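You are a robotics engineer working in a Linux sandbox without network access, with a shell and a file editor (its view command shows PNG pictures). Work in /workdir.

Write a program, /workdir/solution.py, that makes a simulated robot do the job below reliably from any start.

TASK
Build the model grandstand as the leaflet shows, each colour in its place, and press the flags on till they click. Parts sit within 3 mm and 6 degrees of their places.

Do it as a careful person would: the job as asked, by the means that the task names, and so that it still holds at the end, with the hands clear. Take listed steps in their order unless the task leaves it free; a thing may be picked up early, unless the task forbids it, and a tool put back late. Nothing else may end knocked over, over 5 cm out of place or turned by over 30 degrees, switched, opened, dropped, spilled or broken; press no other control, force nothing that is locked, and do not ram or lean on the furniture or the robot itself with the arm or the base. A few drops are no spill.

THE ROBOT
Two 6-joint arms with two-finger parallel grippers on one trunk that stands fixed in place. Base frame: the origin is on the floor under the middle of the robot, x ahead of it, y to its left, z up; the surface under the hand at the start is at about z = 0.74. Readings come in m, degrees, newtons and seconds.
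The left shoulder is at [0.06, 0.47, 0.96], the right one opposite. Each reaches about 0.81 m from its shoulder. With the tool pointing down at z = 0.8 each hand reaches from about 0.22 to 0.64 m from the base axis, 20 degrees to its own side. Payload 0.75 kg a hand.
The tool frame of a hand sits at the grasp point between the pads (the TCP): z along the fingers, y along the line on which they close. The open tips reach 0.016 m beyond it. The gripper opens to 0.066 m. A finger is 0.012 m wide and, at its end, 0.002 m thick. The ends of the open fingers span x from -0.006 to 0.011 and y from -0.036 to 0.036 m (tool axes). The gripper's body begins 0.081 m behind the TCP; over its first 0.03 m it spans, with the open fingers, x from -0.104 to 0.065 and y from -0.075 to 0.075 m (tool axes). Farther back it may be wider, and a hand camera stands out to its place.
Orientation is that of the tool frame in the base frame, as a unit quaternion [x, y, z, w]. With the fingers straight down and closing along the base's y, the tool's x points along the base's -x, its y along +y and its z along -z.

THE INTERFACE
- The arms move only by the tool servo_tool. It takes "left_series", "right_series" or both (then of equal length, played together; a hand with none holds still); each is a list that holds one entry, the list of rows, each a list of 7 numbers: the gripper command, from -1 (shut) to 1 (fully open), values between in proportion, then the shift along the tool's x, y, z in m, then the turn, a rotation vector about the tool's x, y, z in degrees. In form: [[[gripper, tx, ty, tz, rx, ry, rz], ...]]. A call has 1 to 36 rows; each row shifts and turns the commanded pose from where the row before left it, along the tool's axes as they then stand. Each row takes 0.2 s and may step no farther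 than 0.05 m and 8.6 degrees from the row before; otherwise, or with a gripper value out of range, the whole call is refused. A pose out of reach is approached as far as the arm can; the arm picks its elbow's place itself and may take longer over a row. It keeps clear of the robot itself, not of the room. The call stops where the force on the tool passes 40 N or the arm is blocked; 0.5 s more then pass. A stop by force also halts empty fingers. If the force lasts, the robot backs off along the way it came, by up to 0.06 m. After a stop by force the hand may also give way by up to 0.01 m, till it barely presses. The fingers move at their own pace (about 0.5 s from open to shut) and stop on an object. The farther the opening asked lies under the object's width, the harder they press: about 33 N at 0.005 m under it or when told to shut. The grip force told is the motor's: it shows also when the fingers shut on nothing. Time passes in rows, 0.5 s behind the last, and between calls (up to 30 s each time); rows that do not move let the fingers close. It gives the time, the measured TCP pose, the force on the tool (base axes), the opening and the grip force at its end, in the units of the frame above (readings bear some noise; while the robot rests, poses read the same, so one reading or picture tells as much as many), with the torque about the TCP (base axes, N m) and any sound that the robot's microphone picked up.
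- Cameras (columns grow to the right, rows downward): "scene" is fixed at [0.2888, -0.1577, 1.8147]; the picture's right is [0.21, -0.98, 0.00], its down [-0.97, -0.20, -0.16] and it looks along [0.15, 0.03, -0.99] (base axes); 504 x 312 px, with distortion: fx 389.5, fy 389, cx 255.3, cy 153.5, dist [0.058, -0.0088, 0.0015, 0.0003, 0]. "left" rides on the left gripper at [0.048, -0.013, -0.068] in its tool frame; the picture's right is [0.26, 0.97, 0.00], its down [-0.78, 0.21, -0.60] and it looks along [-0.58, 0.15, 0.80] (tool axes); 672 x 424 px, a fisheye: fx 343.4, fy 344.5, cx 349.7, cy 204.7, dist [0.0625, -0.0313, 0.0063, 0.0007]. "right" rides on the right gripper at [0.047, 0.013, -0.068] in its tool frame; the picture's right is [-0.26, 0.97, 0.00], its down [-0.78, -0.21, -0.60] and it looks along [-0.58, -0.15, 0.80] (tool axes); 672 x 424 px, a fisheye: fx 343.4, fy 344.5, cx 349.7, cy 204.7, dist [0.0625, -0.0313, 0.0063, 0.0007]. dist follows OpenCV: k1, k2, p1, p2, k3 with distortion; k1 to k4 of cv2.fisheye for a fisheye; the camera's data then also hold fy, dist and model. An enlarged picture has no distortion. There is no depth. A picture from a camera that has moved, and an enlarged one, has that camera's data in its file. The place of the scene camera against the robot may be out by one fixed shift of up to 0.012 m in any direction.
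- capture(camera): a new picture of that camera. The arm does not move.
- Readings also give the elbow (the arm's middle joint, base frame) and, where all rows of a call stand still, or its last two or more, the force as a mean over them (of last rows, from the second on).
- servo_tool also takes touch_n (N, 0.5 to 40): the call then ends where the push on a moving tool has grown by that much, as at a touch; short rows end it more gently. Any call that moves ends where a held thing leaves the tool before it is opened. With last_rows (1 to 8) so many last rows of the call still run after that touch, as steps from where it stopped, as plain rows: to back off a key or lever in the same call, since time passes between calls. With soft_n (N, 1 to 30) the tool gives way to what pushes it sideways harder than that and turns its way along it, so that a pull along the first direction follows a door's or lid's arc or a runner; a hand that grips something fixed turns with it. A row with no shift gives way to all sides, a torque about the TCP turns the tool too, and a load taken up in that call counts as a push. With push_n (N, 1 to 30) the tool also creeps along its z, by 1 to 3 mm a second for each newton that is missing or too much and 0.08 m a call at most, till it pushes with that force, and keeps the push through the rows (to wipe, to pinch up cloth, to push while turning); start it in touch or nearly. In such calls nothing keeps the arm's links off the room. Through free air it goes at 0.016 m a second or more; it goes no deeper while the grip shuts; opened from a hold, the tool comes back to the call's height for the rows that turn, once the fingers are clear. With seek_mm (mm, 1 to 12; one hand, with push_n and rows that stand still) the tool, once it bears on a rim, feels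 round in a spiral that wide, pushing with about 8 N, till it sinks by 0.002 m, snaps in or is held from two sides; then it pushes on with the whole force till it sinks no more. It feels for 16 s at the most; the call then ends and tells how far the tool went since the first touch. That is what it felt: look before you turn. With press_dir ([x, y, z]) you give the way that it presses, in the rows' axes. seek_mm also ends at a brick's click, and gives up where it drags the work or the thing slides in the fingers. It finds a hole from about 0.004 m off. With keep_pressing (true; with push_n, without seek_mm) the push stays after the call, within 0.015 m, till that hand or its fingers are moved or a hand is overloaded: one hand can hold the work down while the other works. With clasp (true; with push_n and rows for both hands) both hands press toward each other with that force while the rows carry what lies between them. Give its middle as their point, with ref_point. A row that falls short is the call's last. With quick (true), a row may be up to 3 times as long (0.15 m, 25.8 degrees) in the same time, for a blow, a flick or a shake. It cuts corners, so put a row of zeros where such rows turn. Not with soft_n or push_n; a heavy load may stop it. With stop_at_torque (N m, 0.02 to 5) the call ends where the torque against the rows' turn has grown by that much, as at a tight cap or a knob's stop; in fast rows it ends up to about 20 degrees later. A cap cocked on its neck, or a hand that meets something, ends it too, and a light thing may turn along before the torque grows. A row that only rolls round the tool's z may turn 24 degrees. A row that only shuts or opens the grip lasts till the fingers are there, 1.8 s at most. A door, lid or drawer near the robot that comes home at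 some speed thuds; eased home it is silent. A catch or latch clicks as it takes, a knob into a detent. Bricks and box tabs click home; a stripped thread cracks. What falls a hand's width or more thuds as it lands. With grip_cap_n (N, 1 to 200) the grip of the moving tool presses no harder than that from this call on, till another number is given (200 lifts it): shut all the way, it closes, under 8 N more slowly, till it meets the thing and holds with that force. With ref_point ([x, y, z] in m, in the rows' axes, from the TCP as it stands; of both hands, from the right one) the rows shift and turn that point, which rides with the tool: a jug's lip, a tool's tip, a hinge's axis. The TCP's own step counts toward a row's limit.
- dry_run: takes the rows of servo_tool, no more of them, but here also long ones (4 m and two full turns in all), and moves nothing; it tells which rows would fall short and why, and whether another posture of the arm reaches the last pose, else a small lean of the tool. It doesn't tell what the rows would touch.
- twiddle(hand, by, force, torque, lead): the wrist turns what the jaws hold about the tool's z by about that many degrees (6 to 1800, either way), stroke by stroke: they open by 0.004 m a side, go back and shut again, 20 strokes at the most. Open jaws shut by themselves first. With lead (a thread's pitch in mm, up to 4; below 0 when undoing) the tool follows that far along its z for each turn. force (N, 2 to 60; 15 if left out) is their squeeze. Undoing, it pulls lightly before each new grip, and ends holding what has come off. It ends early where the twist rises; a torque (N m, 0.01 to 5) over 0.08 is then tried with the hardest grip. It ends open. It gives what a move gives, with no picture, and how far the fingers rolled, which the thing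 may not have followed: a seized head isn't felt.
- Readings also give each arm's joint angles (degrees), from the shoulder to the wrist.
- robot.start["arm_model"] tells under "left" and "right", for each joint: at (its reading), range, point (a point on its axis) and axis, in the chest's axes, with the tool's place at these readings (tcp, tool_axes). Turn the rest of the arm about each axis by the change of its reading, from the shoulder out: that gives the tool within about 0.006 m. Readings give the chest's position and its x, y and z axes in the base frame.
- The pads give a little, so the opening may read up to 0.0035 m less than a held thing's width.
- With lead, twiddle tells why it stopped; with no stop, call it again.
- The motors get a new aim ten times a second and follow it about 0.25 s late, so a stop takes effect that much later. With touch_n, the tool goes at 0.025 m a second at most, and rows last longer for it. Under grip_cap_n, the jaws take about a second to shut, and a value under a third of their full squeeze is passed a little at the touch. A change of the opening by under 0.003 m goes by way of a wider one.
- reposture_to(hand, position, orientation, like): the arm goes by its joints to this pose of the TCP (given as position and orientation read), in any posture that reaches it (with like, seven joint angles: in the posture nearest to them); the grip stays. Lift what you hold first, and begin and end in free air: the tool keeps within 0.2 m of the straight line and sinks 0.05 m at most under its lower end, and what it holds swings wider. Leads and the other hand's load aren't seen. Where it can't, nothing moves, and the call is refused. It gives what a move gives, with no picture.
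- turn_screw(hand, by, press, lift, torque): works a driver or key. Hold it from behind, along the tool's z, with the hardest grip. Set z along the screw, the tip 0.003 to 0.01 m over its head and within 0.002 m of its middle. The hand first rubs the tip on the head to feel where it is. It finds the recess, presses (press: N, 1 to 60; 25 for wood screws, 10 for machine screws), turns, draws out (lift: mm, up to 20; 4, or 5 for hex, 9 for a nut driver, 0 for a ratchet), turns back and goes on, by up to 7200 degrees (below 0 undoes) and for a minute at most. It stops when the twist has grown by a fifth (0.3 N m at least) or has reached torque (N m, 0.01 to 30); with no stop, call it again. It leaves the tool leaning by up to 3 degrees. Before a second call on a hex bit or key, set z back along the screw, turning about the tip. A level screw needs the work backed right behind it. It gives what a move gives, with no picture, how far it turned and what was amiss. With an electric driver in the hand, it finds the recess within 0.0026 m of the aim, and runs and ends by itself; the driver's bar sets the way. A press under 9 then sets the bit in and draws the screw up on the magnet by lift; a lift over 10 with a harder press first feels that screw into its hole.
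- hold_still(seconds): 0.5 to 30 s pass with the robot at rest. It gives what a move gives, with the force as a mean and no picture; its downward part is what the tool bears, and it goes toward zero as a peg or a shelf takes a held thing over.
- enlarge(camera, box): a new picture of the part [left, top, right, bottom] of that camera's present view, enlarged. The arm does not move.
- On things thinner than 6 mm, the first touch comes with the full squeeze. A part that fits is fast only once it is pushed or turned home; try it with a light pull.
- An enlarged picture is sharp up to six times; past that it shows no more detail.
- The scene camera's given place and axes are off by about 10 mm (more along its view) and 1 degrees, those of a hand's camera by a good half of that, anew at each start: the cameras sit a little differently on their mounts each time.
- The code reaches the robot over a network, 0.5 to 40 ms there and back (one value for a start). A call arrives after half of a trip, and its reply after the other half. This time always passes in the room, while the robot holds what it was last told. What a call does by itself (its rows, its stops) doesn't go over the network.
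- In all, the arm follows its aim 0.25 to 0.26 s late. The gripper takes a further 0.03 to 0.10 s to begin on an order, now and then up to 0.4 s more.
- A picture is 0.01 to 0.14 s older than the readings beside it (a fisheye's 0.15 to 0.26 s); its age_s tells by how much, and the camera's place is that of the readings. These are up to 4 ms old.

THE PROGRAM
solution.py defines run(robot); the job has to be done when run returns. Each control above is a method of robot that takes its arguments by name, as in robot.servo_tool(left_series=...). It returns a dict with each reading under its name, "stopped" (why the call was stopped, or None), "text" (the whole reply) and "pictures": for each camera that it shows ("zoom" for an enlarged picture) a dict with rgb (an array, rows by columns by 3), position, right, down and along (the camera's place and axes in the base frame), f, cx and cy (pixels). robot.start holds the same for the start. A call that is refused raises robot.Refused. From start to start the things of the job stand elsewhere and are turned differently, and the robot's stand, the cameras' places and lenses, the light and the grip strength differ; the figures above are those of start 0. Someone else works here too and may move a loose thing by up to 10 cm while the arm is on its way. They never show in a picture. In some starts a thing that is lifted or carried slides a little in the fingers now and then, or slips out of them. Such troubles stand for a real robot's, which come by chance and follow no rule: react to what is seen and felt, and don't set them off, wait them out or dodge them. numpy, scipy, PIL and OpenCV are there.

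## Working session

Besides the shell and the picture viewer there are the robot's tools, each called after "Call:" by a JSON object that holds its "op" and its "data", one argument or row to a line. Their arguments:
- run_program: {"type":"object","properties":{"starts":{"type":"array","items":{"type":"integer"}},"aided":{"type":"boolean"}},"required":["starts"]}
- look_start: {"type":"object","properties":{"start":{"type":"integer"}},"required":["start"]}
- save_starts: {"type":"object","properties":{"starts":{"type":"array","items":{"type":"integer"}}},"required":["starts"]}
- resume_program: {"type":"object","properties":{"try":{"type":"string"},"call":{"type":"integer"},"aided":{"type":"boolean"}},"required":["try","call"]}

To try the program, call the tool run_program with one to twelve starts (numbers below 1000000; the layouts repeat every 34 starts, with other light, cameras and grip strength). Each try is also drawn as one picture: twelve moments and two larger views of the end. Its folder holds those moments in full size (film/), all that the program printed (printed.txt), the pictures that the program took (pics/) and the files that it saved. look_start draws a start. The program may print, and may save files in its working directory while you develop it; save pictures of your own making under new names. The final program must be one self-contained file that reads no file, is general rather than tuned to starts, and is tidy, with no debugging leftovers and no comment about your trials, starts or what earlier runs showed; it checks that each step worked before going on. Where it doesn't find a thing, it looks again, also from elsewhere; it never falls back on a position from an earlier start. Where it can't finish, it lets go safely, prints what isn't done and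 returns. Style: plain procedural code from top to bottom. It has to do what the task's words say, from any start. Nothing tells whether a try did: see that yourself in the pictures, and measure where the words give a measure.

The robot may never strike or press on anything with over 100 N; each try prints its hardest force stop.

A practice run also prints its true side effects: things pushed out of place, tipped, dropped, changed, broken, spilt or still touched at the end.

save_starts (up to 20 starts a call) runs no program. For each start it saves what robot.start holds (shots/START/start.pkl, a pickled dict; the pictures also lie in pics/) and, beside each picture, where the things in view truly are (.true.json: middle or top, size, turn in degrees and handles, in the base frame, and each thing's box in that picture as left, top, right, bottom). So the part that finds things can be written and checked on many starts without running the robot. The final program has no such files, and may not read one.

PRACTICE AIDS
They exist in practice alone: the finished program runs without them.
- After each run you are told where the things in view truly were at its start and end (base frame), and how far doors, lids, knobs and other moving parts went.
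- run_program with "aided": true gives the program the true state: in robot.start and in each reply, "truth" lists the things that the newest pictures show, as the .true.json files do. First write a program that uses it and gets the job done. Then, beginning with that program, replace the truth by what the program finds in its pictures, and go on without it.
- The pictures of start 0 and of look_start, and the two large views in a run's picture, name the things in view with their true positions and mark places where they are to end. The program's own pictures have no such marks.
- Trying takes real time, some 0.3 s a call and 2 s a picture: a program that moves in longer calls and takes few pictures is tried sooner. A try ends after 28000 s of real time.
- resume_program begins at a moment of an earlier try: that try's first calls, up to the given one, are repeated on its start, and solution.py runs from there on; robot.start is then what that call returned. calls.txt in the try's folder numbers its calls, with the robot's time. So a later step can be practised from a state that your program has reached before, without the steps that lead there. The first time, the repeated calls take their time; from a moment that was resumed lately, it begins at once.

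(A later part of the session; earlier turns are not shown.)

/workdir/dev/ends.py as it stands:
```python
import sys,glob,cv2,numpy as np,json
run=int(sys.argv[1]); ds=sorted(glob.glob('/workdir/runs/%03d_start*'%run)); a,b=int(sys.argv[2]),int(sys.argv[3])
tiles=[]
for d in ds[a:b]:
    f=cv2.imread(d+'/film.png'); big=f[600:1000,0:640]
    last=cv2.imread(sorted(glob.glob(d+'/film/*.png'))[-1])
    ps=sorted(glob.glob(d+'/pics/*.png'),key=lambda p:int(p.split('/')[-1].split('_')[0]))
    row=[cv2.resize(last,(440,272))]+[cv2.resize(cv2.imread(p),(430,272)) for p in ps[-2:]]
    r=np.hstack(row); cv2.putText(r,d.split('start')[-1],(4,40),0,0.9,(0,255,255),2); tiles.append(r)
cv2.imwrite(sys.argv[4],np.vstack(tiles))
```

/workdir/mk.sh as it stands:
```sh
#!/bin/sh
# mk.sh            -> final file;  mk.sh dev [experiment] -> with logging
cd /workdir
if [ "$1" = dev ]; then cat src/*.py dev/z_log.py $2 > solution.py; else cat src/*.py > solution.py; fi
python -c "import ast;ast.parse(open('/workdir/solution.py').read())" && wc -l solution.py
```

View /tmp/e1.png

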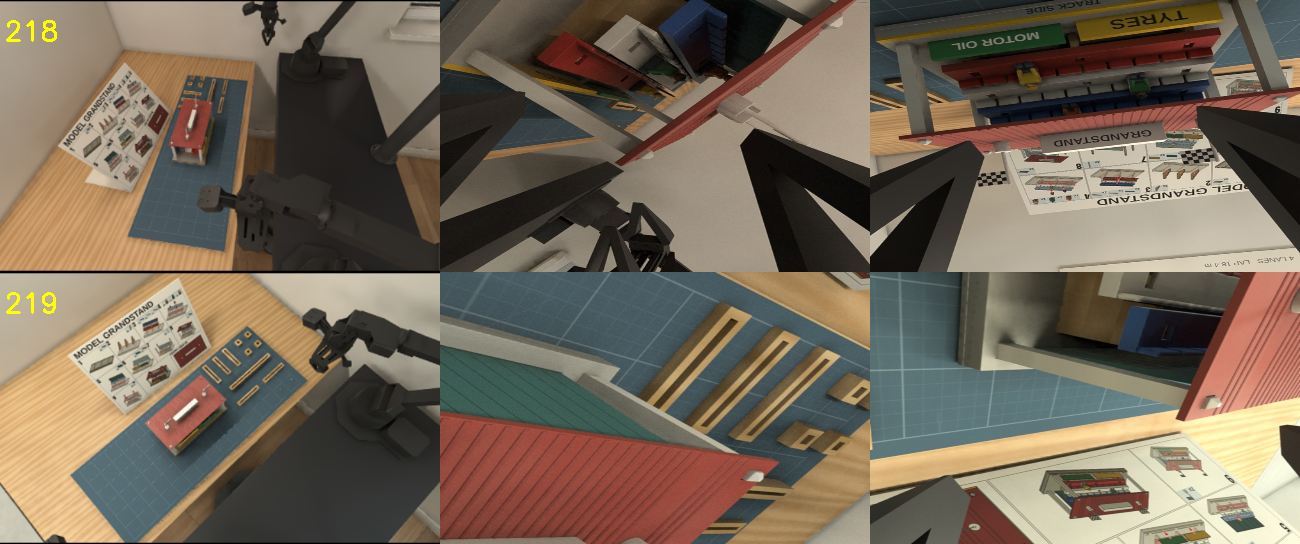

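```bash
cd /workdir && ./mk.sh && wc -l solution.py && python -m py_compile solution.py && diff <(cat /tmp/final_040.py) solution.py | head -80; grep -n "truth\|open(\|\.save\|imwrite\|pickle" solution.py | head; ls runs | tail -50 | tr '\n' ' '
```

```text
2596 solution.py
2596 solution.py
2098a2099,2107
> def crosswise_plan(world, part):
>     """How to pass a standing part that its taker can't lay down to the other hand, which holds it crosswise."""
>     grasps, solids, plans = wary(part, grasps_of(part["shape"])), obstacles(world, part), [dict(cost=np.inf)]
>     crosswise = some(grasps, np.abs(grasps["G"][:, 2, 2]) < 0.3)
>     for arm, own in ways_to_take(world, part, grasps, solids):
>         plans.append(best_relay(part, arm, own, other_arm(world, arm), crosswise, air_spots(part), "hand", solids))
>     return min(plans, key=lambda each: each["cost"])
> 
> 
2442,2444c2451,2456
<     near = sorted((each for each in without(world["parts"], part) if each["known"] and not each["built"]),
<                   key=lambda each: np.linalg.norm(moved(place(each), each["shape"]["skin"]) - middle_of(part), axis=1).min())[:5]
<     if helps(gone := near):
---
>     def gap(other):
>         return np.linalg.norm(moved(place(other), other["shape"]["skin"]) - middle_of(part), axis=1).min()
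> 
>     loose = [each for each in without(world["parts"], part) if each["known"] and not each["built"] and not each["shape"]["panel"]]
>     near = sorted((each for each in loose if gap(each) < 0.14), key=gap)[:5]
>     if near and helps(gone := near):
2447,2449c2459,2462
<         steps = [plan(world, each, 0, ["rest"]) for each in gone]
<         if steps and np.isfinite([step["cost"] for step in steps]).all():
<             return gone[0], steps[0]
---
>         for passed_on, each in itertools.product((False, True), gone):
>             step = crosswise_plan(world, each) if passed_on else plan(world, each, 0, ["rest"])
>             if np.isfinite(step["cost"]):
>                 return each, step
2476a2490,2491
>         if "hand" not in kinds:
>             next_step(world, part, kinds)
036_start65 037_start138 037_start139 037_start140 037_start141 037_start143 037_start144 037_start145 037_start146 037_start147 037_start151 037_start152 037_start167 038_start153 038_start154 038_start155 038_start156 038_start159 038_start161 038_start162 038_start163 038_start164 038_start165 038_start166 038_start201 039_start161 040_start170 040_start171 040_start172 040_start173 040_start174 040_start175 040_start176 040_start177 040_start178 040_start179 040_start180 040_start181 041_start182 041_start183 041_start184 041_start185 041_start186 041_start191 041_start192 041_start194 041_start202 041_start203 041_start218 041_start219 
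```

```bash
cd /workdir && ls runs/041* | head -30; for d in runs/*_32 runs/*_66 runs/*_100 runs/*_134 runs/*_168 runs/*_202; do [ -d $d ] && echo $d; done; grep -n "SURVEY\|PATCH" solution.py | head -20
```

```text
runs/041_start182:
calls.txt
data.pkl
drives.pkl
film
film.png
log.txt
obs.pkl
pics
printed.txt
solution.py

runs/041_start183:
calls.txt
data.pkl
drives.pkl
film
film.png
log.txt
obs.pkl
pics
printed.txt
solution.py

runs/041_start184:
calls.txt
data.pkl
drives.pkl
film
film.png
```

Call:
{"op": "run_program", "data": {
  "starts": [187,188,189,190,193,195,196,197,198,199]
}}

```text
start 187: the program ran to its end; ended at 1402 s after 831 calls; force stops 0; side effects: none; picture: runs/042_start187/film.png
truly, at the start (base frame, m): stepped frame middle [0.545, -0.205, 0.78], turned -90.0 degrees; stepped frame middle [0.545, -0.257, 0.78], turned -90.0 degrees; stepped frame middle [0.545, -0.309, 0.78], turned -90.0 degrees; seat row middle [0.336, 0.144, 0.755], turned 79.0 degrees; spectator figure middle [0.326, -0.006, 0.76], turned 124.0 degrees; seat row middle [0.268, 0.217, 0.754], turned -93.0 degrees; spectator figure middle [0.356, -0.162, 0.76], turned 34.0 degrees; seat row middle [0.424, 0.324, 0.755], turned 91.0 degrees; spectator figure middle [0.43, -0.492, 0.754], turned -14.0 degrees; wall panel middle [0.45, -0.315, 0.796], turned -90.0 degrees; advert board middle [0.388, -0.38, 0.762], turned -90.0 degrees; advert board middle [0.388, -0.245, 0.762], turned -90.0 degrees; roof post middle [0.515, -0.37, 0.806], turned -90.0 degrees; roof post middle [0.515, -0.422, 0.806], turned -90.0 degrees; roof post middle [0.57, -0.37, 0.806], turned -90.0 degrees; roof post middle [0.57, -0.422, 0.806], turned -90.0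 degrees
truly, at the end (base frame, m): stepped frame middle [0.47, 0.055, 0.786], turned -90.0 degrees; stepped frame middle [0.471, -0.025, 0.786], turned -90.0 degrees; stepped frame middle [0.471, -0.105, 0.786], turned -90.0 degrees; seat row middle [0.445, -0.025, 0.789], turned -89.0 degrees; spectator figure middle [0.442, -0.065, 0.803], turned -89.0 degrees; seat row middle [0.471, -0.026, 0.806], turned -90.0 degrees; spectator figure middle [0.468, 0.014, 0.82], turned -90.0 degrees; seat row middle [0.497, -0.026, 0.823], turned -90.0 degrees; spectator figure middle [0.495, -0.046, 0.837], turned -89.0 degrees; wall panel middle [0.526, -0.025, 0.802], turned -90.0 degrees; advert board middle [0.418, 0.026, 0.768], turned -90.0 degrees; advert board middle [0.418, -0.076, 0.768], turned -90.0 degrees; roof post middle [0.524, 0.088, 0.812], turned -180.0 degrees; roof post middle [0.524, -0.138, 0.812], turned 0.0 degrees; roof post middle [0.418, 0.088, 0.812], turned 90.0 degrees; roof post middle [0.418, -0.138, 0.812], turned -90.0 degrees
the orange figure is no longer where it was

start 188: the program ran to its end; ended at 1404 s after 851 calls; force stops 0; side effects: none; picture: runs/042_start188/film.png
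truly, at the start (base frame, m): stepped frame middle [0.545, -0.205, 0.78], turned -90.0 degrees; stepped frame middle [0.545, -0.257, 0.78], turned -90.0 degrees; stepped frame middle [0.545, -0.309, 0.78], turned -90.0 degrees; seat row middle [0.366, 0.255, 0.755], turned -90.0 degrees; spectator figure middle [0.345, -0.181, 0.76], turned -17.0 degrees; seat row middle [0.308, 0.277, 0.755], turned 81.0 degrees; spectator figure middle [0.381, -0.524, 0.754], turned 43.0 degrees; seat row middle [0.414, 0.309, 0.755], turned 91.0 degrees; spectator figure middle [0.281, 0.02, 0.76], turned -65.0 degrees; wall panel middle [0.45, -0.315, 0.796], turned -90.0 degrees; advert board middle [0.388, -0.38, 0.762], turned -90.0 degrees; advert board middle [0.388, -0.245, 0.762], turned -90.0 degrees; roof post middle [0.515, -0.37, 0.806], turned -90.0 degrees; roof post middle [0.515, -0.422, 0.806], turned -90.0 degrees; roof post middle [0.57, -0.37, 0.806], turned -90.0 degrees; roof post middle [0.57, -0.422, 0.806], turned -90.0 degrees
truly, at the end (base frame, m): stepped frame middle [0.471, 0.055, 0.786], turned -90.0 degrees; stepped frame middle [0.471, -0.025, 0.786], turned -90.0 degrees; stepped frame middle [0.471, -0.105, 0.786], turned -90.0 degrees; seat row middle [0.445, -0.024, 0.789], turned -90.0 degrees; spectator figure middle [0.443, -0.064, 0.803], turned -90.0 degrees; seat row middle [0.471, -0.025, 0.806], turned -90.0 degrees; spectator figure middle [0.468, 0.014, 0.82], turned -90.0 degrees; seat row middle [0.497, -0.025, 0.823], turned -90.0 degrees; spectator figure middle [0.495, -0.046, 0.837], turned -90.0 degrees; wall panel middle [0.521, -0.025, 0.802], turned -90.0 degrees; advert board middle [0.418, 0.027, 0.768], turned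 -90.0 degrees; advert board middle [0.418, -0.075, 0.768], turned -90.0 degrees; roof post middle [0.524, 0.089, 0.812], turned -90.0 degrees; roof post middle [0.524, -0.137, 0.812], turned 0.0 degrees; roof post middle [0.418, 0.089, 0.812], turned 90.0 degrees; roof post middle [0.418, -0.138, 0.812], turned -91.0 degrees
the green figure is no longer where it was
the fingers don't get to the left flag

start 189: the program ran to its end; ended at 1256 s after 786 calls; force stops 0; side effects: none; picture: runs/042_start189/film.png
truly, at the start (base frame, m): stepped frame middle [0.545, -0.205, 0.78], turned -90.0 degrees; stepped frame middle [0.545, -0.257, 0.78], turned -90.0 degrees; stepped frame middle [0.545, -0.309, 0.78], turned -90.0 degrees; seat row middle [0.366, 0.255, 0.755], turned -90.0 degrees; spectator figure middle [0.318, -0.107, 0.76], turned 85.0 degrees; seat row middle [0.274, 0.331, 0.755], turned -98.0 degrees; spectator figure middle [0.294, -0.355, 0.76], turned 126.0 degrees; seat row middle [0.42, 0.255, 0.755], turned -90.0 degrees; spectator figure middle [0.378, -0.006, 0.76], turned 52.0 degrees; wall panel middle [0.45, -0.315, 0.796], turned -90.0 degrees; advert board middle [0.388, -0.38, 0.762], turned -90.0 degrees; advert board middle [0.388, -0.245, 0.762], turned -90.0 degrees; roof post middle [0.515, -0.37, 0.806], turned -90.0 degrees; roof post middle [0.515, -0.422, 0.806], turned -90.0 degrees; roof post middle [0.57, -0.37, 0.806], turned -90.0 degrees; roof post middle [0.57, -0.422, 0.806], turned -90.0 degrees
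truly, at the end (base frame, m): stepped frame middle [0.471, 0.056, 0.786], turned -90.0 degrees; stepped frame middle [0.471, -0.024, 0.786], turned -90.0 degrees; stepped frame middle [0.471, -0.104, 0.786], turned -90.0 degrees; seat row middle [0.446, -0.024, 0.789], turned -90.0 degrees; spectator figure middle [0.443, -0.064, 0.803], turned -90.0 degrees; seat row middle [0.471, -0.023, 0.806], turned -90.0 degrees; spectator figure middle [0.468, 0.016, 0.82], turned -89.0 degrees; seat row middle [0.497, -0.024, 0.823], turned -90.0 degrees; spectator figure middle [0.495, -0.044, 0.837], turned -90.0 degrees; wall panel middle [0.524, -0.024, 0.802], turned -90.0 degrees; advert board middle [0.418, 0.027, 0.768], turned -90.0 degrees; advert board middle [0.418, -0.075, 0.768], turned -90.0 degrees; roof post middle [0.524, 0.089, 0.812], turned -180.0 degrees; roof post middle [0.524, -0.137, 0.812], turned 0.0 degrees; roof post middle [0.418, 0.089, 0.812], turned 90.0 degrees; roof post middle [0.418, -0.137, 0.812], turned -90.0 degrees

start 190: the program ran to its end; ended at 1251 s after 777 calls; force stops 0; side effects: none; picture: runs/042_start190/film.png
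truly, at the start (base frame, m): stepped frame middle [0.595, -0.255, 0.78], turned -90.0 degrees; stepped frame middle [0.595, -0.307, 0.78], turned -90.0 degrees; stepped frame middle [0.595, -0.359, 0.78], turned -90.0 degrees; seat row middle [0.416, 0.205, 0.755], turned -90.0 degrees; spectator figure middle [0.405, -0.507, 0.76], turned 5.0 degrees; seat row middle [0.333, 0.02, 0.755], turned -76.0 degrees; spectator figure middle [0.556, -0.601, 0.754], turned -102.0 degrees; seat row middle [0.47, 0.205, 0.755], turned -90.0 degrees; spectator figure middle [0.327, -0.212, 0.76], turned 144.0 degrees; wall panel middle [0.5, -0.365, 0.796], turned -90.0 degrees; advert board middle [0.438, -0.43, 0.762], turned -90.0 degrees; advert board middle [0.438, -0.295, 0.762], turned -90.0 degrees; roof post middle [0.565, -0.42, 0.806], turned -90.0 degrees; roof post middle [0.565, -0.472, 0.806], turned -90.0 degrees; roof post middle [0.62, -0.42, 0.806], turned -90.0 degrees; roof post middle [0.62, -0.472, 0.806], turned -90.0 degrees
truly, at the end (base frame, m): stepped frame middle [0.52, 0.005, 0.786], turned -90.0 degrees; stepped frame middle [0.52, -0.075, 0.786], turned -90.0 degrees; stepped frame middle [0.52, -0.155, 0.786], turned -90.0 degrees; seat row middle [0.495, -0.074, 0.789], turned -90.0 degrees; spectator figure middle [0.492, -0.114, 0.803], turned -91.0 degrees; seat row middle [0.52, -0.075, 0.806], turned -90.0 degrees; spectator figure middle [0.516, -0.035, 0.82], turned -91.0 degrees; seat row middle [0.546, -0.074, 0.823], turned -90.0 degrees; spectator figure middle [0.542, -0.094, 0.837], turned -90.0 degrees; wall panel middle [0.573, -0.075, 0.802], turned -90.0 degrees; advert board middle [0.467, -0.024, 0.768], turned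 -90.0 degrees; advert board middle [0.467, -0.126, 0.768], turned -90.0 degrees; roof post middle [0.573, 0.038, 0.812], turned 90.0 degrees; roof post middle [0.573, -0.188, 0.812], turned 0.0 degrees; roof post middle [0.467, 0.038, 0.812], turned 0.0 degrees; roof post middle [0.467, -0.188, 0.812], turned -90.0 degrees

start 193: the program ran to its end; ended at 1339 s after 810 calls; force stops 0; side effects: none; picture: runs/042_start193/film.png
truly, at the start (base frame, m): stepped frame middle [0.545, -0.205, 0.78], turned -90.0 degrees; stepped frame middle [0.545, -0.257, 0.78], turned -90.0 degrees; stepped frame middle [0.545, -0.309, 0.78], turned -90.0 degrees; seat row middle [0.323, 0.311, 0.755], turned -77.0 degrees; spectator figure middle [0.516, -0.512, 0.754], turned -87.0 degrees; seat row middle [0.351, -0.045, 0.755], turned -105.0 degrees; spectator figure middle [0.504, -0.336, 0.76], turned 49.0 degrees; seat row middle [0.42, 0.255, 0.755], turned -90.0 degrees; spectator figure middle [0.282, -0.475, 0.754], turned 73.0 degrees; wall panel middle [0.45, -0.315, 0.796], turned -90.0 degrees; advert board middle [0.388, -0.38, 0.762], turned -90.0 degrees; advert board middle [0.388, -0.245, 0.762], turned -90.0 degrees; roof post middle [0.515, -0.37, 0.806], turned -90.0 degrees; roof post middle [0.515, -0.422, 0.806], turned -90.0 degrees; roof post middle [0.57, -0.37, 0.806], turned -90.0 degrees; roof post middle [0.57, -0.422, 0.806], turned -90.0 degrees
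truly, at the end (base frame, m): stepped frame middle [0.47, 0.057, 0.786], turned -90.0 degrees; stepped frame middle [0.47, -0.023, 0.786], turned -90.0 degrees; stepped frame middle [0.47, -0.103, 0.786], turned -90.0 degrees; seat row middle [0.445, -0.023, 0.789], turned -90.0 degrees; spectator figure middle [0.442, -0.063, 0.803], turned -90.0 degrees; seat row middle [0.471, -0.023, 0.806], turned -90.0 degrees; spectator figure middle [0.468, 0.018, 0.82], turned -89.0 degrees; seat row middle [0.496, -0.023, 0.823], turned -90.0 degrees; spectator figure middle [0.493, -0.044, 0.837], turned -90.0 degrees; wall panel middle [0.523, -0.023, 0.802], turned -90.0 degrees; advert board middle [0.417, 0.028, 0.768], turned -90.0 degrees; advert board middle [0.417, -0.074, 0.768], turned -90.0 degrees; roof post middle [0.523, 0.09, 0.812], turned -180.0 degrees; roof post middle [0.523, -0.136, 0.812], turned 0.0 degrees; roof post middle [0.417, 0.09, 0.812], turned 90.0 degrees; roof post middle [0.417, -0.136, 0.812], turned -90.0 degrees

start 195: the program ran to its end; ended at 1258 s after 774 calls; force stops 0; side effects: none; picture: runs/042_start195/film.png
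truly, at the start (base frame, m): stepped frame middle [0.545, -0.205, 0.78], turned -90.0 degrees; stepped frame middle [0.545, -0.257, 0.78], turned -90.0 degrees; stepped frame middle [0.545, -0.309, 0.78], turned -90.0 degrees; seat row middle [0.366, 0.255, 0.755], turned -90.0 degrees; spectator figure middle [0.29, -0.509, 0.754], turned -141.0 degrees; seat row middle [0.312, 0.255, 0.755], turned -90.0 degrees; spectator figure middle [0.259, -0.329, 0.754], turned -75.0 degrees; seat row middle [0.42, 0.255, 0.755], turned -90.0 degrees; spectator figure middle [0.657, -0.284, 0.754], turned 89.0 degrees; wall panel middle [0.45, -0.315, 0.796], turned -90.0 degrees; advert board middle [0.388, -0.38, 0.762], turned -90.0 degrees; advert board middle [0.388, -0.245, 0.762], turned -90.0 degrees; roof post middle [0.515, -0.37, 0.806], turned -90.0 degrees; roof post middle [0.515, -0.422, 0.806], turned -90.0 degrees; roof post middle [0.57, -0.37, 0.806], turned -90.0 degrees; roof post middle [0.57, -0.422, 0.806], turned -90.0 degrees
truly, at the end (base frame, m): stepped frame middle [0.47, 0.056, 0.786], turned -90.0 degrees; stepped frame middle [0.47, -0.024, 0.786], turned -90.0 degrees; stepped frame middle [0.47, -0.104, 0.786], turned -90.0 degrees; seat row middle [0.445, -0.024, 0.789], turned -90.0 degrees; spectator figure middle [0.442, -0.065, 0.803], turned -90.0 degrees; seat row middle [0.47, -0.024, 0.806], turned -90.0 degrees; spectator figure middle [0.468, 0.016, 0.82], turned -90.0 degrees; seat row middle [0.496, -0.025, 0.823], turned -90.0 degrees; spectator figure middle [0.494, -0.045, 0.837], turned -90.0 degrees; wall panel middle [0.523, -0.024, 0.802], turned -90.0 degrees; advert board middle [0.417, 0.027, 0.768], turned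 -90.0 degrees; advert board middle [0.417, -0.075, 0.768], turned -90.0 degrees; roof post middle [0.523, 0.089, 0.812], turned 180.0 degrees; roof post middle [0.523, -0.137, 0.812], turned 0.0 degrees; roof post middle [0.417, 0.089, 0.812], turned 90.0 degrees; roof post middle [0.417, -0.137, 0.812], turned -90.0 degrees

start 196: the program ran to its end; ended at 1381 s after 825 calls; force stops 0; side effects: none; picture: runs/042_start196/film.png
truly, at the start (base frame, m): stepped frame middle [0.545, -0.205, 0.78], turned -90.0 degrees; stepped frame middle [0.545, -0.257, 0.78], turned -90.0 degrees; stepped frame middle [0.545, -0.309, 0.78], turned -90.0 degrees; seat row middle [0.366, 0.255, 0.755], turned -90.0 degrees; spectator figure middle [0.541, -0.496, 0.754], turned 167.0 degrees; seat row middle [0.312, 0.318, 0.755], turned -93.0 degrees; spectator figure middle [0.278, -0.428, 0.76], turned -144.0 degrees; seat row middle [0.42, 0.255, 0.755], turned -90.0 degrees; wall panel middle [0.45, -0.315, 0.796], turned -90.0 degrees; advert board middle [0.388, -0.38, 0.762], turned -90.0 degrees; advert board middle [0.388, -0.245, 0.762], turned -90.0 degrees; roof post middle [0.515, -0.37, 0.806], turned -90.0 degrees; roof post middle [0.515, -0.422, 0.806], turned -90.0 degrees; roof post middle [0.57, -0.37, 0.806], turned -90.0 degrees; roof post middle [0.57, -0.422, 0.806], turned -90.0 degrees; grandstand roof middle [0.528, 0.255, 0.759], turned -90.0 degrees
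truly, at the end (base frame, m): stepped frame middle [0.469, 0.057, 0.786], turned -90.0 degrees; stepped frame middle [0.469, -0.023, 0.786], turned -90.0 degrees; stepped frame middle [0.469, -0.103, 0.786], turned -90.0 degrees; seat row middle [0.444, -0.024, 0.789], turned -90.0 degrees; spectator figure middle [0.441, -0.063, 0.803], turned -90.0 degrees; seat row middle [0.469, -0.024, 0.806], turned -90.0 degrees; seat row middle [0.495, -0.023, 0.823], turned -90.0 degrees; spectator figure middle [0.492, -0.043, 0.837], turned -90.0 degrees; wall panel middle [0.522, -0.024, 0.802], turned -90.0 degrees; advert board middle [0.416, 0.028, 0.768], turned -90.0 degrees; advert board middle [0.416, -0.075, 0.768], turned -90.0 degrees; roof post middle [0.522, 0.089, 0.812], turned -180.0 degrees; roof post middle [0.522, -0.136, 0.812], turned 0.0 degrees; roof post middle [0.416, 0.089, 0.812], turned 90.0 degrees; roof post middle [0.416, -0.137, 0.812], turned 180.0 degrees; grandstand roof middle [0.47, -0.023, 0.877], turned -90.0 degrees

start 197: the program ran to its end; ended at 1463 s after 878 calls; force stops 0; side effects: none; picture: runs/042_start197/film.png
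truly, at the start (base frame, m): stepped frame middle [0.595, -0.255, 0.78], turned -90.0 degrees; stepped frame middle [0.595, -0.307, 0.78], turned -90.0 degrees; stepped frame middle [0.595, -0.359, 0.78], turned -90.0 degrees; seat row middle [0.416, 0.205, 0.755], turned -90.0 degrees; spectator figure middle [0.406, -0.566, 0.754], turned -34.0 degrees; seat row middle [0.346, 0.078, 0.755], turned 83.0 degrees; spectator figure middle [0.371, -0.287, 0.76], turned -179.0 degrees; seat row middle [0.47, 0.205, 0.755], turned -90.0 degrees; spectator figure middle [0.307, -0.137, 0.754], turned -145.0 degrees; wall panel middle [0.5, -0.365, 0.796], turned -90.0 degrees; advert board middle [0.438, -0.43, 0.762], turned -90.0 degrees; advert board middle [0.438, -0.295, 0.762], turned -90.0 degrees; roof post middle [0.565, -0.42, 0.806], turned -90.0 degrees; roof post middle [0.565, -0.472, 0.806], turned -90.0 degrees; roof post middle [0.62, -0.42, 0.806], turned -90.0 degrees; roof post middle [0.62, -0.472, 0.806], turned -90.0 degrees
truly, at the end (base frame, m): stepped frame middle [0.521, 0.005, 0.786], turned -90.0 degrees; stepped frame middle [0.521, -0.075, 0.786], turned -90.0 degrees; stepped frame middle [0.521, -0.155, 0.786], turned -90.0 degrees; seat row middle [0.496, -0.075, 0.789], turned -90.0 degrees; spectator figure middle [0.493, -0.114, 0.803], turned -90.0 degrees; seat row middle [0.522, -0.074, 0.806], turned -90.0 degrees; spectator figure middle [0.519, -0.034, 0.82], turned -91.0 degrees; seat row middle [0.548, -0.075, 0.823], turned -90.0 degrees; spectator figure middle [0.545, -0.095, 0.837], turned -90.0 degrees; wall panel middle [0.574, -0.075, 0.802], turned -90.0 degrees; advert board middle [0.468, -0.024, 0.768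], turned -90.0 degrees; advert board middle [0.468, -0.126, 0.768], turned -90.0 degrees; roof post middle [0.574, 0.039, 0.812], turned 90.0 degrees; roof post middle [0.574, -0.187, 0.812], turned 0.0 degrees; roof post middle [0.468, 0.038, 0.812], turned 0.0 degrees; roof post middle [0.468, -0.188, 0.812], turned -90.0 degrees
the left arm was stopped: stopped in row 7 (left hand): the held thing left the tool; the commanded pose is now the measured one

start 198: the program ran to its end; ended at 1459 s after 869 calls; force stops 0; side effects: none; picture: runs/042_start198/film.png
truly, at the start (base frame, m): stepped frame middle [0.595, -0.205, 0.78], turned -90.0 degrees; stepped frame middle [0.595, -0.257, 0.78], turned -90.0 degrees; stepped frame middle [0.595, -0.309, 0.78], turned -90.0 degrees; seat row middle [0.398, 0.154, 0.755], turned -86.0 degrees; spectator figure middle [0.297, -0.123, 0.747], turned -46.0 degrees; seat row middle [0.328, 0.14, 0.755], turned 83.0 degrees; spectator figure middle [0.403, -0.067, 0.76], turned -112.0 degrees; seat row middle [0.461, 0.351, 0.755], turned 91.0 degrees; spectator figure middle [0.357, -0.016, 0.76], turned 124.0 degrees; wall panel middle [0.5, -0.315, 0.796], turned -90.0 degrees; advert board middle [0.438, -0.38, 0.762], turned -90.0 degrees; advert board middle [0.438, -0.245, 0.762], turned -90.0 degrees; roof post middle [0.565, -0.37, 0.806], turned -90.0 degrees; roof post middle [0.565, -0.422, 0.806], turned -90.0 degrees; roof post middle [0.62, -0.37, 0.806], turned -90.0 degrees; roof post middle [0.62, -0.422, 0.806], turned -90.0 degrees
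truly, at the end (base frame, m): stepped frame middle [0.522, 0.055, 0.786], turned -90.0 degrees; stepped frame middle [0.521, -0.025, 0.786], turned -90.0 degrees; stepped frame middle [0.521, -0.105, 0.786], turned -90.0 degrees; seat row middle [0.496, -0.025, 0.789], turned -90.0 degrees; spectator figure middle [0.493, -0.066, 0.803], turned -90.0 degrees; seat row middle [0.522, -0.025, 0.806], turned -90.0 degrees; spectator figure middle [0.519, 0.014, 0.82], turned -90.0 degrees; seat row middle [0.547, -0.025, 0.823], turned -90.0 degrees; spectator figure middle [0.544, -0.044, 0.837], turned -90.0 degrees; wall panel middle [0.574, -0.025, 0.802], turned -90.0 degrees; advert board middle [0.468, 0.026, 0.768], turned -90.0 degrees; advert board middle [0.468, -0.076, 0.768], turned -90.0 degrees; roof post middle [0.574, 0.087, 0.812], turned 1.0 degrees; roof post middle [0.574, -0.138, 0.812], turned -91.0 degrees; roof post middle [0.469, 0.088, 0.812], turned -89.0 degrees; roof post middle [0.468, -0.138, 0.812], turned -90.0 degrees

start 199: the program ran to its end; ended at 1406 s after 797 calls; force stops 0; side effects: none; picture: runs/042_start199/film.png
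truly, at the start (base frame, m): stepped frame middle [0.545, -0.255, 0.78], turned -90.0 degrees; stepped frame middle [0.545, -0.307, 0.78], turned -90.0 degrees; stepped frame middle [0.545, -0.359, 0.78], turned -90.0 degrees; seat row middle [0.366, 0.205, 0.755], turned -90.0 degrees; spectator figure middle [0.635, -0.415, 0.747], turned 61.0 degrees; seat row middle [0.297, -0.046, 0.755], turned -88.0 degrees; spectator figure middle [0.281, -0.324, 0.76], turned 30.0 degrees; seat row middle [0.42, 0.205, 0.755], turned -90.0 degrees; spectator figure middle [0.344, -0.487, 0.76], turned -174.0 degrees; wall panel middle [0.45, -0.365, 0.796], turned -90.0 degrees; advert board middle [0.388, -0.43, 0.762], turned -90.0 degrees; advert board middle [0.388, -0.295, 0.762], turned -90.0 degrees; roof post middle [0.515, -0.42, 0.806], turned -90.0 degrees; roof post middle [0.515, -0.472, 0.806], turned -90.0 degrees; roof post middle [0.57, -0.42, 0.806], turned -90.0 degrees; roof post middle [0.57, -0.472, 0.806], turned -90.0 degrees
truly, at the end (base frame, m): stepped frame middle [0.471, 0.006, 0.786], turned -90.0 degrees; stepped frame middle [0.472, -0.074, 0.786], turned -90.0 degrees; stepped frame middle [0.472, -0.154, 0.786], turned -90.0 degrees; seat row middle [0.446, -0.074, 0.789], turned -90.0 degrees; spectator figure middle [0.443, -0.114, 0.803], turned -90.0 degrees; seat row middle [0.472, -0.074, 0.806], turned -90.0 degrees; seat row middle [0.498, -0.074, 0.823], turned -90.0 degrees; spectator figure middle [0.495, -0.094, 0.837], turned -90.0 degrees; wall panel middle [0.523, -0.074, 0.802], turned -90.0 degrees; advert board middle [0.418, -0.023, 0.768], turned -90.0 degrees; advert board middle [0.418, -0.125, 0.768],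 turned -90.0 degrees; roof post middle [0.524, 0.039, 0.812], turned 90.0 degrees; roof post middle [0.418, 0.038, 0.812], turned -90.0 degrees; roof post middle [0.418, -0.187, 0.812], turned -90.0 degrees; grandstand roof middle [0.472, -0.075, 0.877], turned -90.0 degrees; chequered flag middle [0.472, -0.165, 0.895], turned -90.0 degrees
```

```bash
cd /workdir && for d in runs/042_*; do echo "== $d"; cat $d/printed.txt | head -20; ls $d | tr '\n' ' '; done; python dev/ends.py 42 0 4 /tmp/e1.png; python dev/ends.py 42 4 8 /tmp/e2.png; python dev/ends.py 42 8 10 /tmp/e3.png; cmp solution.py runs/042_start187/solution.py && echo same; cp solution.py /tmp/final_042.py
```

```text
== runs/042_start187
the orange figure is no longer where it was
calls.txt film film.png pics printed.txt solution.py == runs/042_start188
the green figure is no longer where it was
the fingers don't get to the left flag
calls.txt film film.png pics printed.txt solution.py == runs/042_start189
calls.txt film film.png pics printed.txt solution.py == runs/042_start190
calls.txt film film.png pics printed.txt solution.py == runs/042_start193
calls.txt film film.png pics printed.txt solution.py == runs/042_start195
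calls.txt film film.png pics printed.txt solution.py == runs/042_start196
calls.txt film film.png pics printed.txt solution.py == runs/042_start197
the left arm was stopped: stopped in row 7 (left hand): the held thing left the tool; the commanded pose is now the measured one
calls.txt film film.png pics printed.txt solution.py == runs/042_start198
calls.txt film film.png pics printed.txt solution.py == runs/042_start199
calls.txt film film.png pics printed.txt solution.py same
```

View /tmp/e1.png

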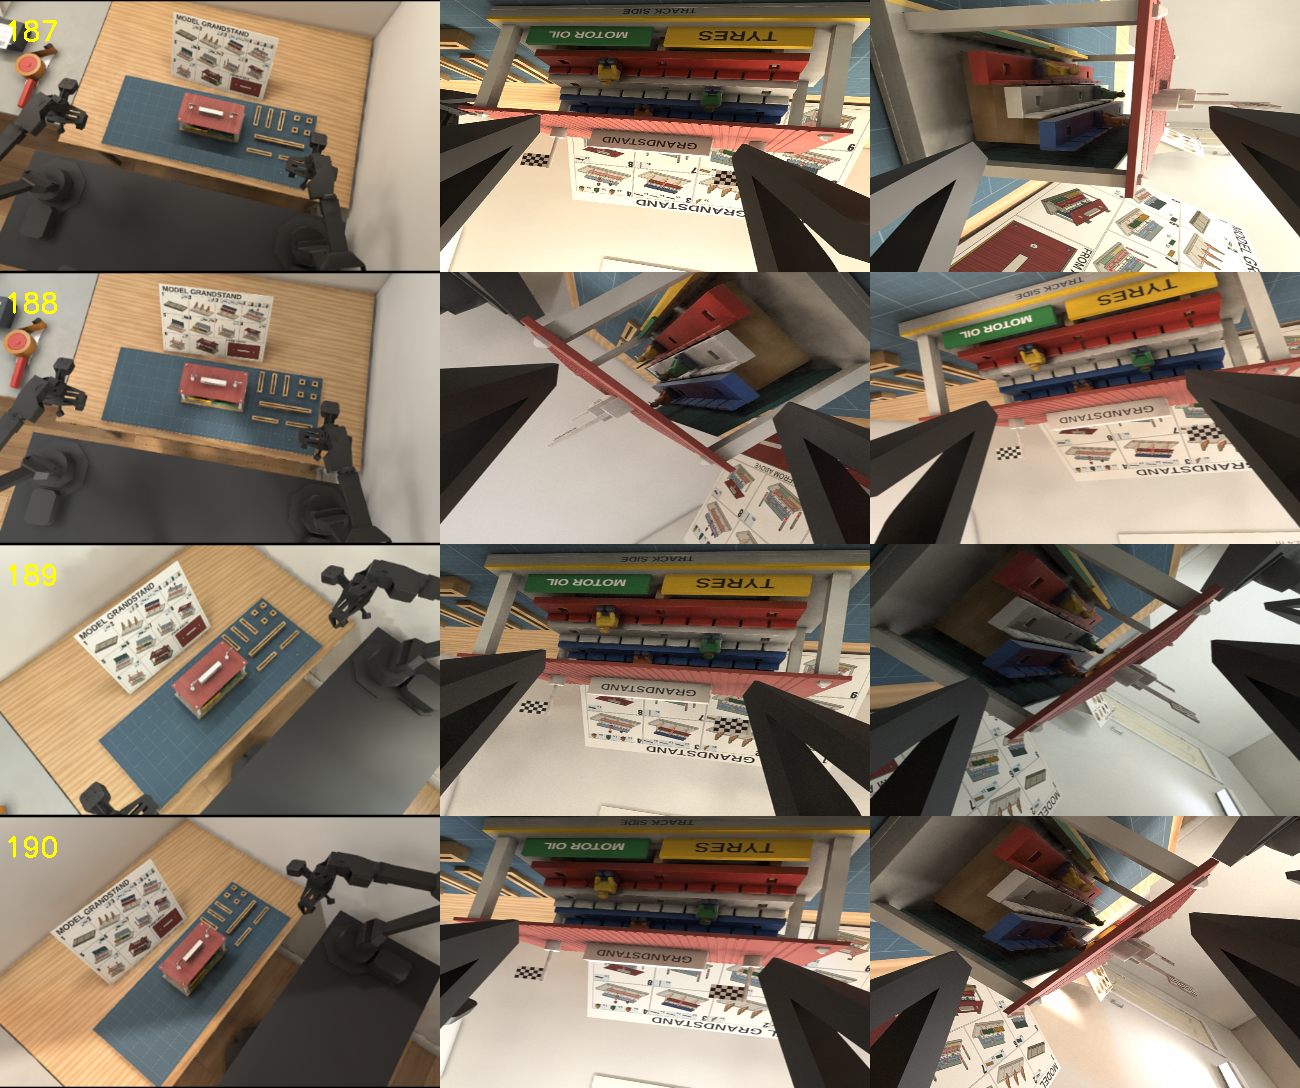

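View /tmp/e2.png

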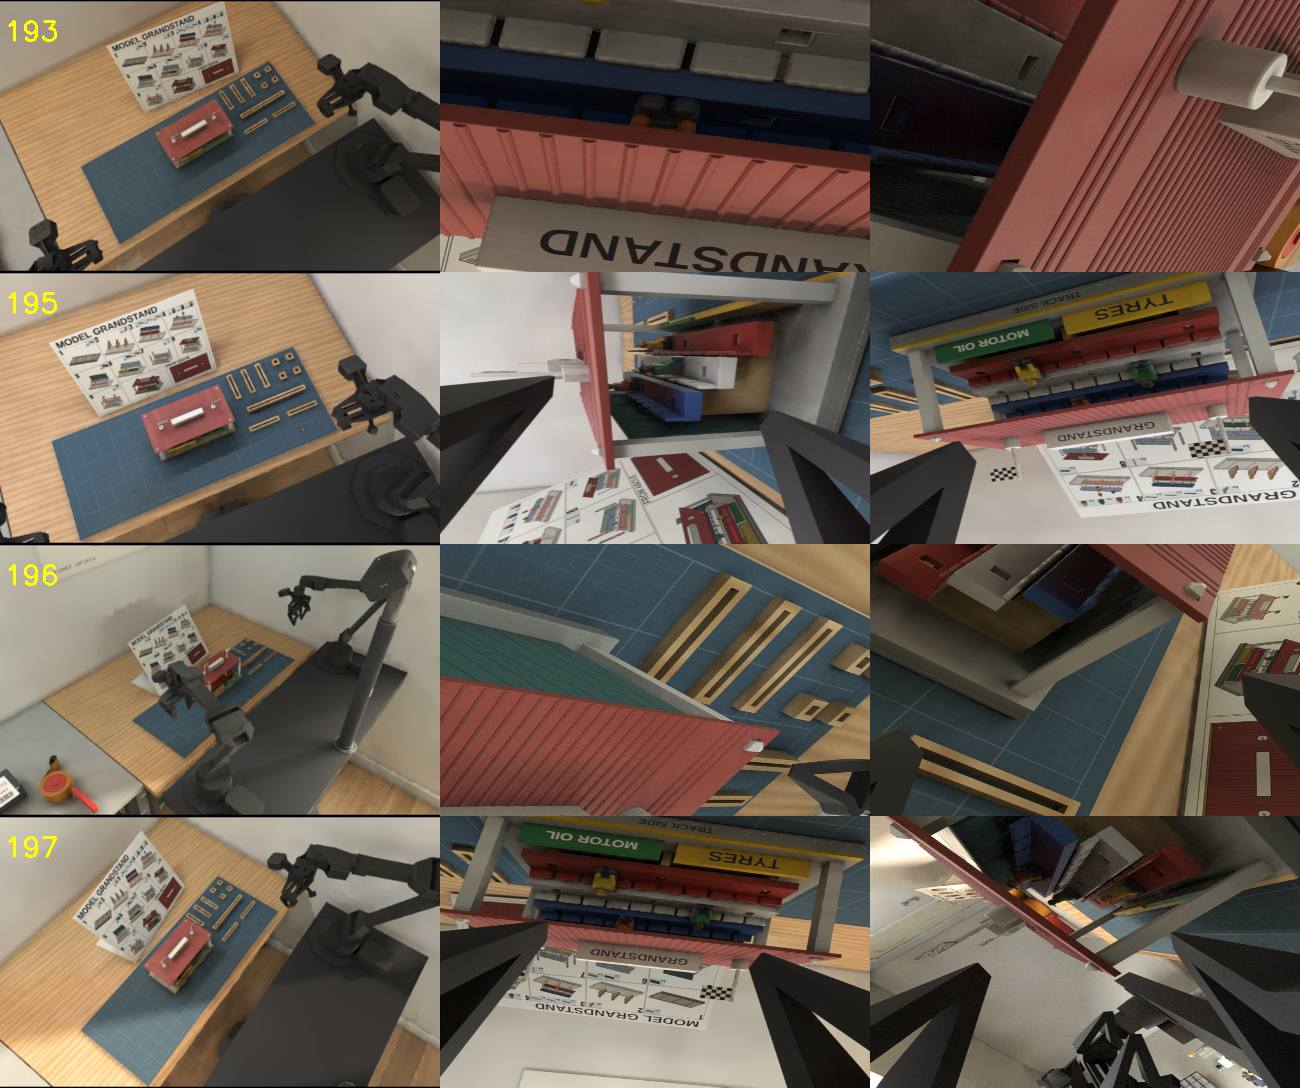

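View /tmp/e3.png

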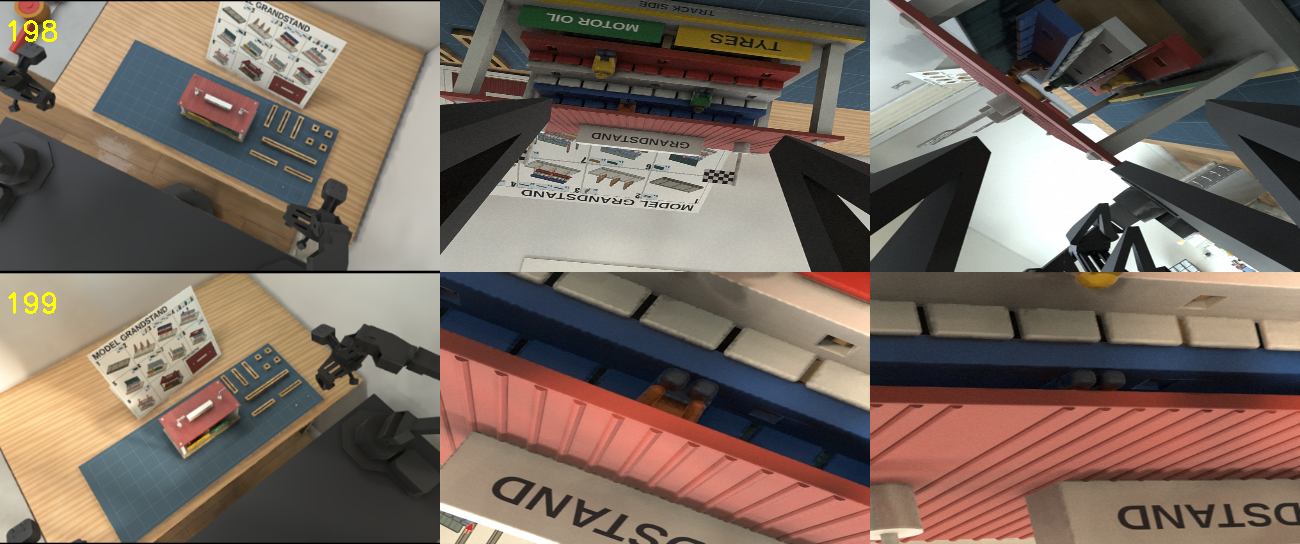

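```bash
cd /workdir && grep -n -i "wall" solution.py | head -40; grep -n -i "slot\|groove" solution.py | head -20; ls runs/042_start188/film | head -20; ls runs/042_start188/pics | tail -8; grep -n -i "left the tool" runs/042_start197/calls.txt | cut -c1-220; for d in runs/042_*; do echo $d $(grep -c -i click $d/calls.txt) $(grep -c -i thud $d/calls.txt); done; tail -3 runs/042_start188/calls.txt | cut -c1-300
```

```text
612:WALL_STAND = (-20, -290)
620:    stands += [(WALL_STAND, 8.3, 103.5, 19.5)] + [(at, 8.4, 52.4, 7.4) for at in BOARD_STANDS]
636:    """The table and the wall at its right end, around the kit's origin."""
856:    add("wall", panel_shape(97, 100), "teal", plate, (53, 0, -SINK), WALL_STAND)
2401:    hidden, slopes = (("frame", "wall", "blue row"), (25, 15, 35)) if roof["built"] else (("frame",), (50, 35, 65))
608:SLOTS = (-80, 0, 80)
629:    marks = [edge for y in SLOTS for edge in rim(0, y, 0, 39.2, 3.2)] + rim(53, 0, 0, 2.2, 97.2)
699:    marks = [edge for y in SLOTS for edge in rim(0, y, 9, 4.45, 3.45) + rim(0, y, 0, 4.45, 3.45, -UP)]
757:    thing = dict(parent=parent, local=local, slot=slice(first, first + len(cov)), gain=np.eye(6), **fields)
770:        H[:, thing["slot"]] = adjoint(place(thing)) @ thing["gain"]
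781:    world["cov"][thing["slot"], thing["slot"]] += cov
787:    world["cov"][thing["slot"]] = world["cov"][:, thing["slot"]] = 0
794:    F[thing["slot"]] = relative(world, thing, parent)
820:    world["cov"][hand["slot"]] *= kept
821:    world["cov"][:, hand["slot"]] *= kept
849:    for y, stand, name in zip(SLOTS[::-1], FRAME_STANDS, ("left", "middle", "right")):
961:            thing["errors"] = thing["errors"] + change[thing["slot"]]
964:            thing["local"] = thing["local"] @ from_twist(change[thing["slot"]])
2420:    for key in ("local", "parent", "slot", "known", "hints", "lay", "tried", "failed"):
2558:    arms' reach is drawn nearer by a frame in its middle slot; that frame then goes on to the left slot."""
00_0s.png
01_42s.png
02_83s.png
03_161s.png
04_233s.png
05_327s.png
06_459s.png
07_648s.png
08_858s.png
09_1060s.png
10_1245s.png
11_1404s.png
900_zoom.json
900_zoom.png
901_zoom.json
901_zoom.png
906_zoom.json
906_zoom.png
907_zoom.json
907_zoom.png
runs/042_start187 0 0
runs/042_start188 0 0
runs/042_start189 0 0
runs/042_start190 0 0
runs/042_start193 0 0
runs/042_start195 0 0
runs/042_start196 0 0
runs/042_start197 0 0
runs/042_start198 0 0
runs/042_start199 0 0
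849 1391.1 s enlarge
850 1398.7 s servo_tool
851 1403.7 s servo_tool
```

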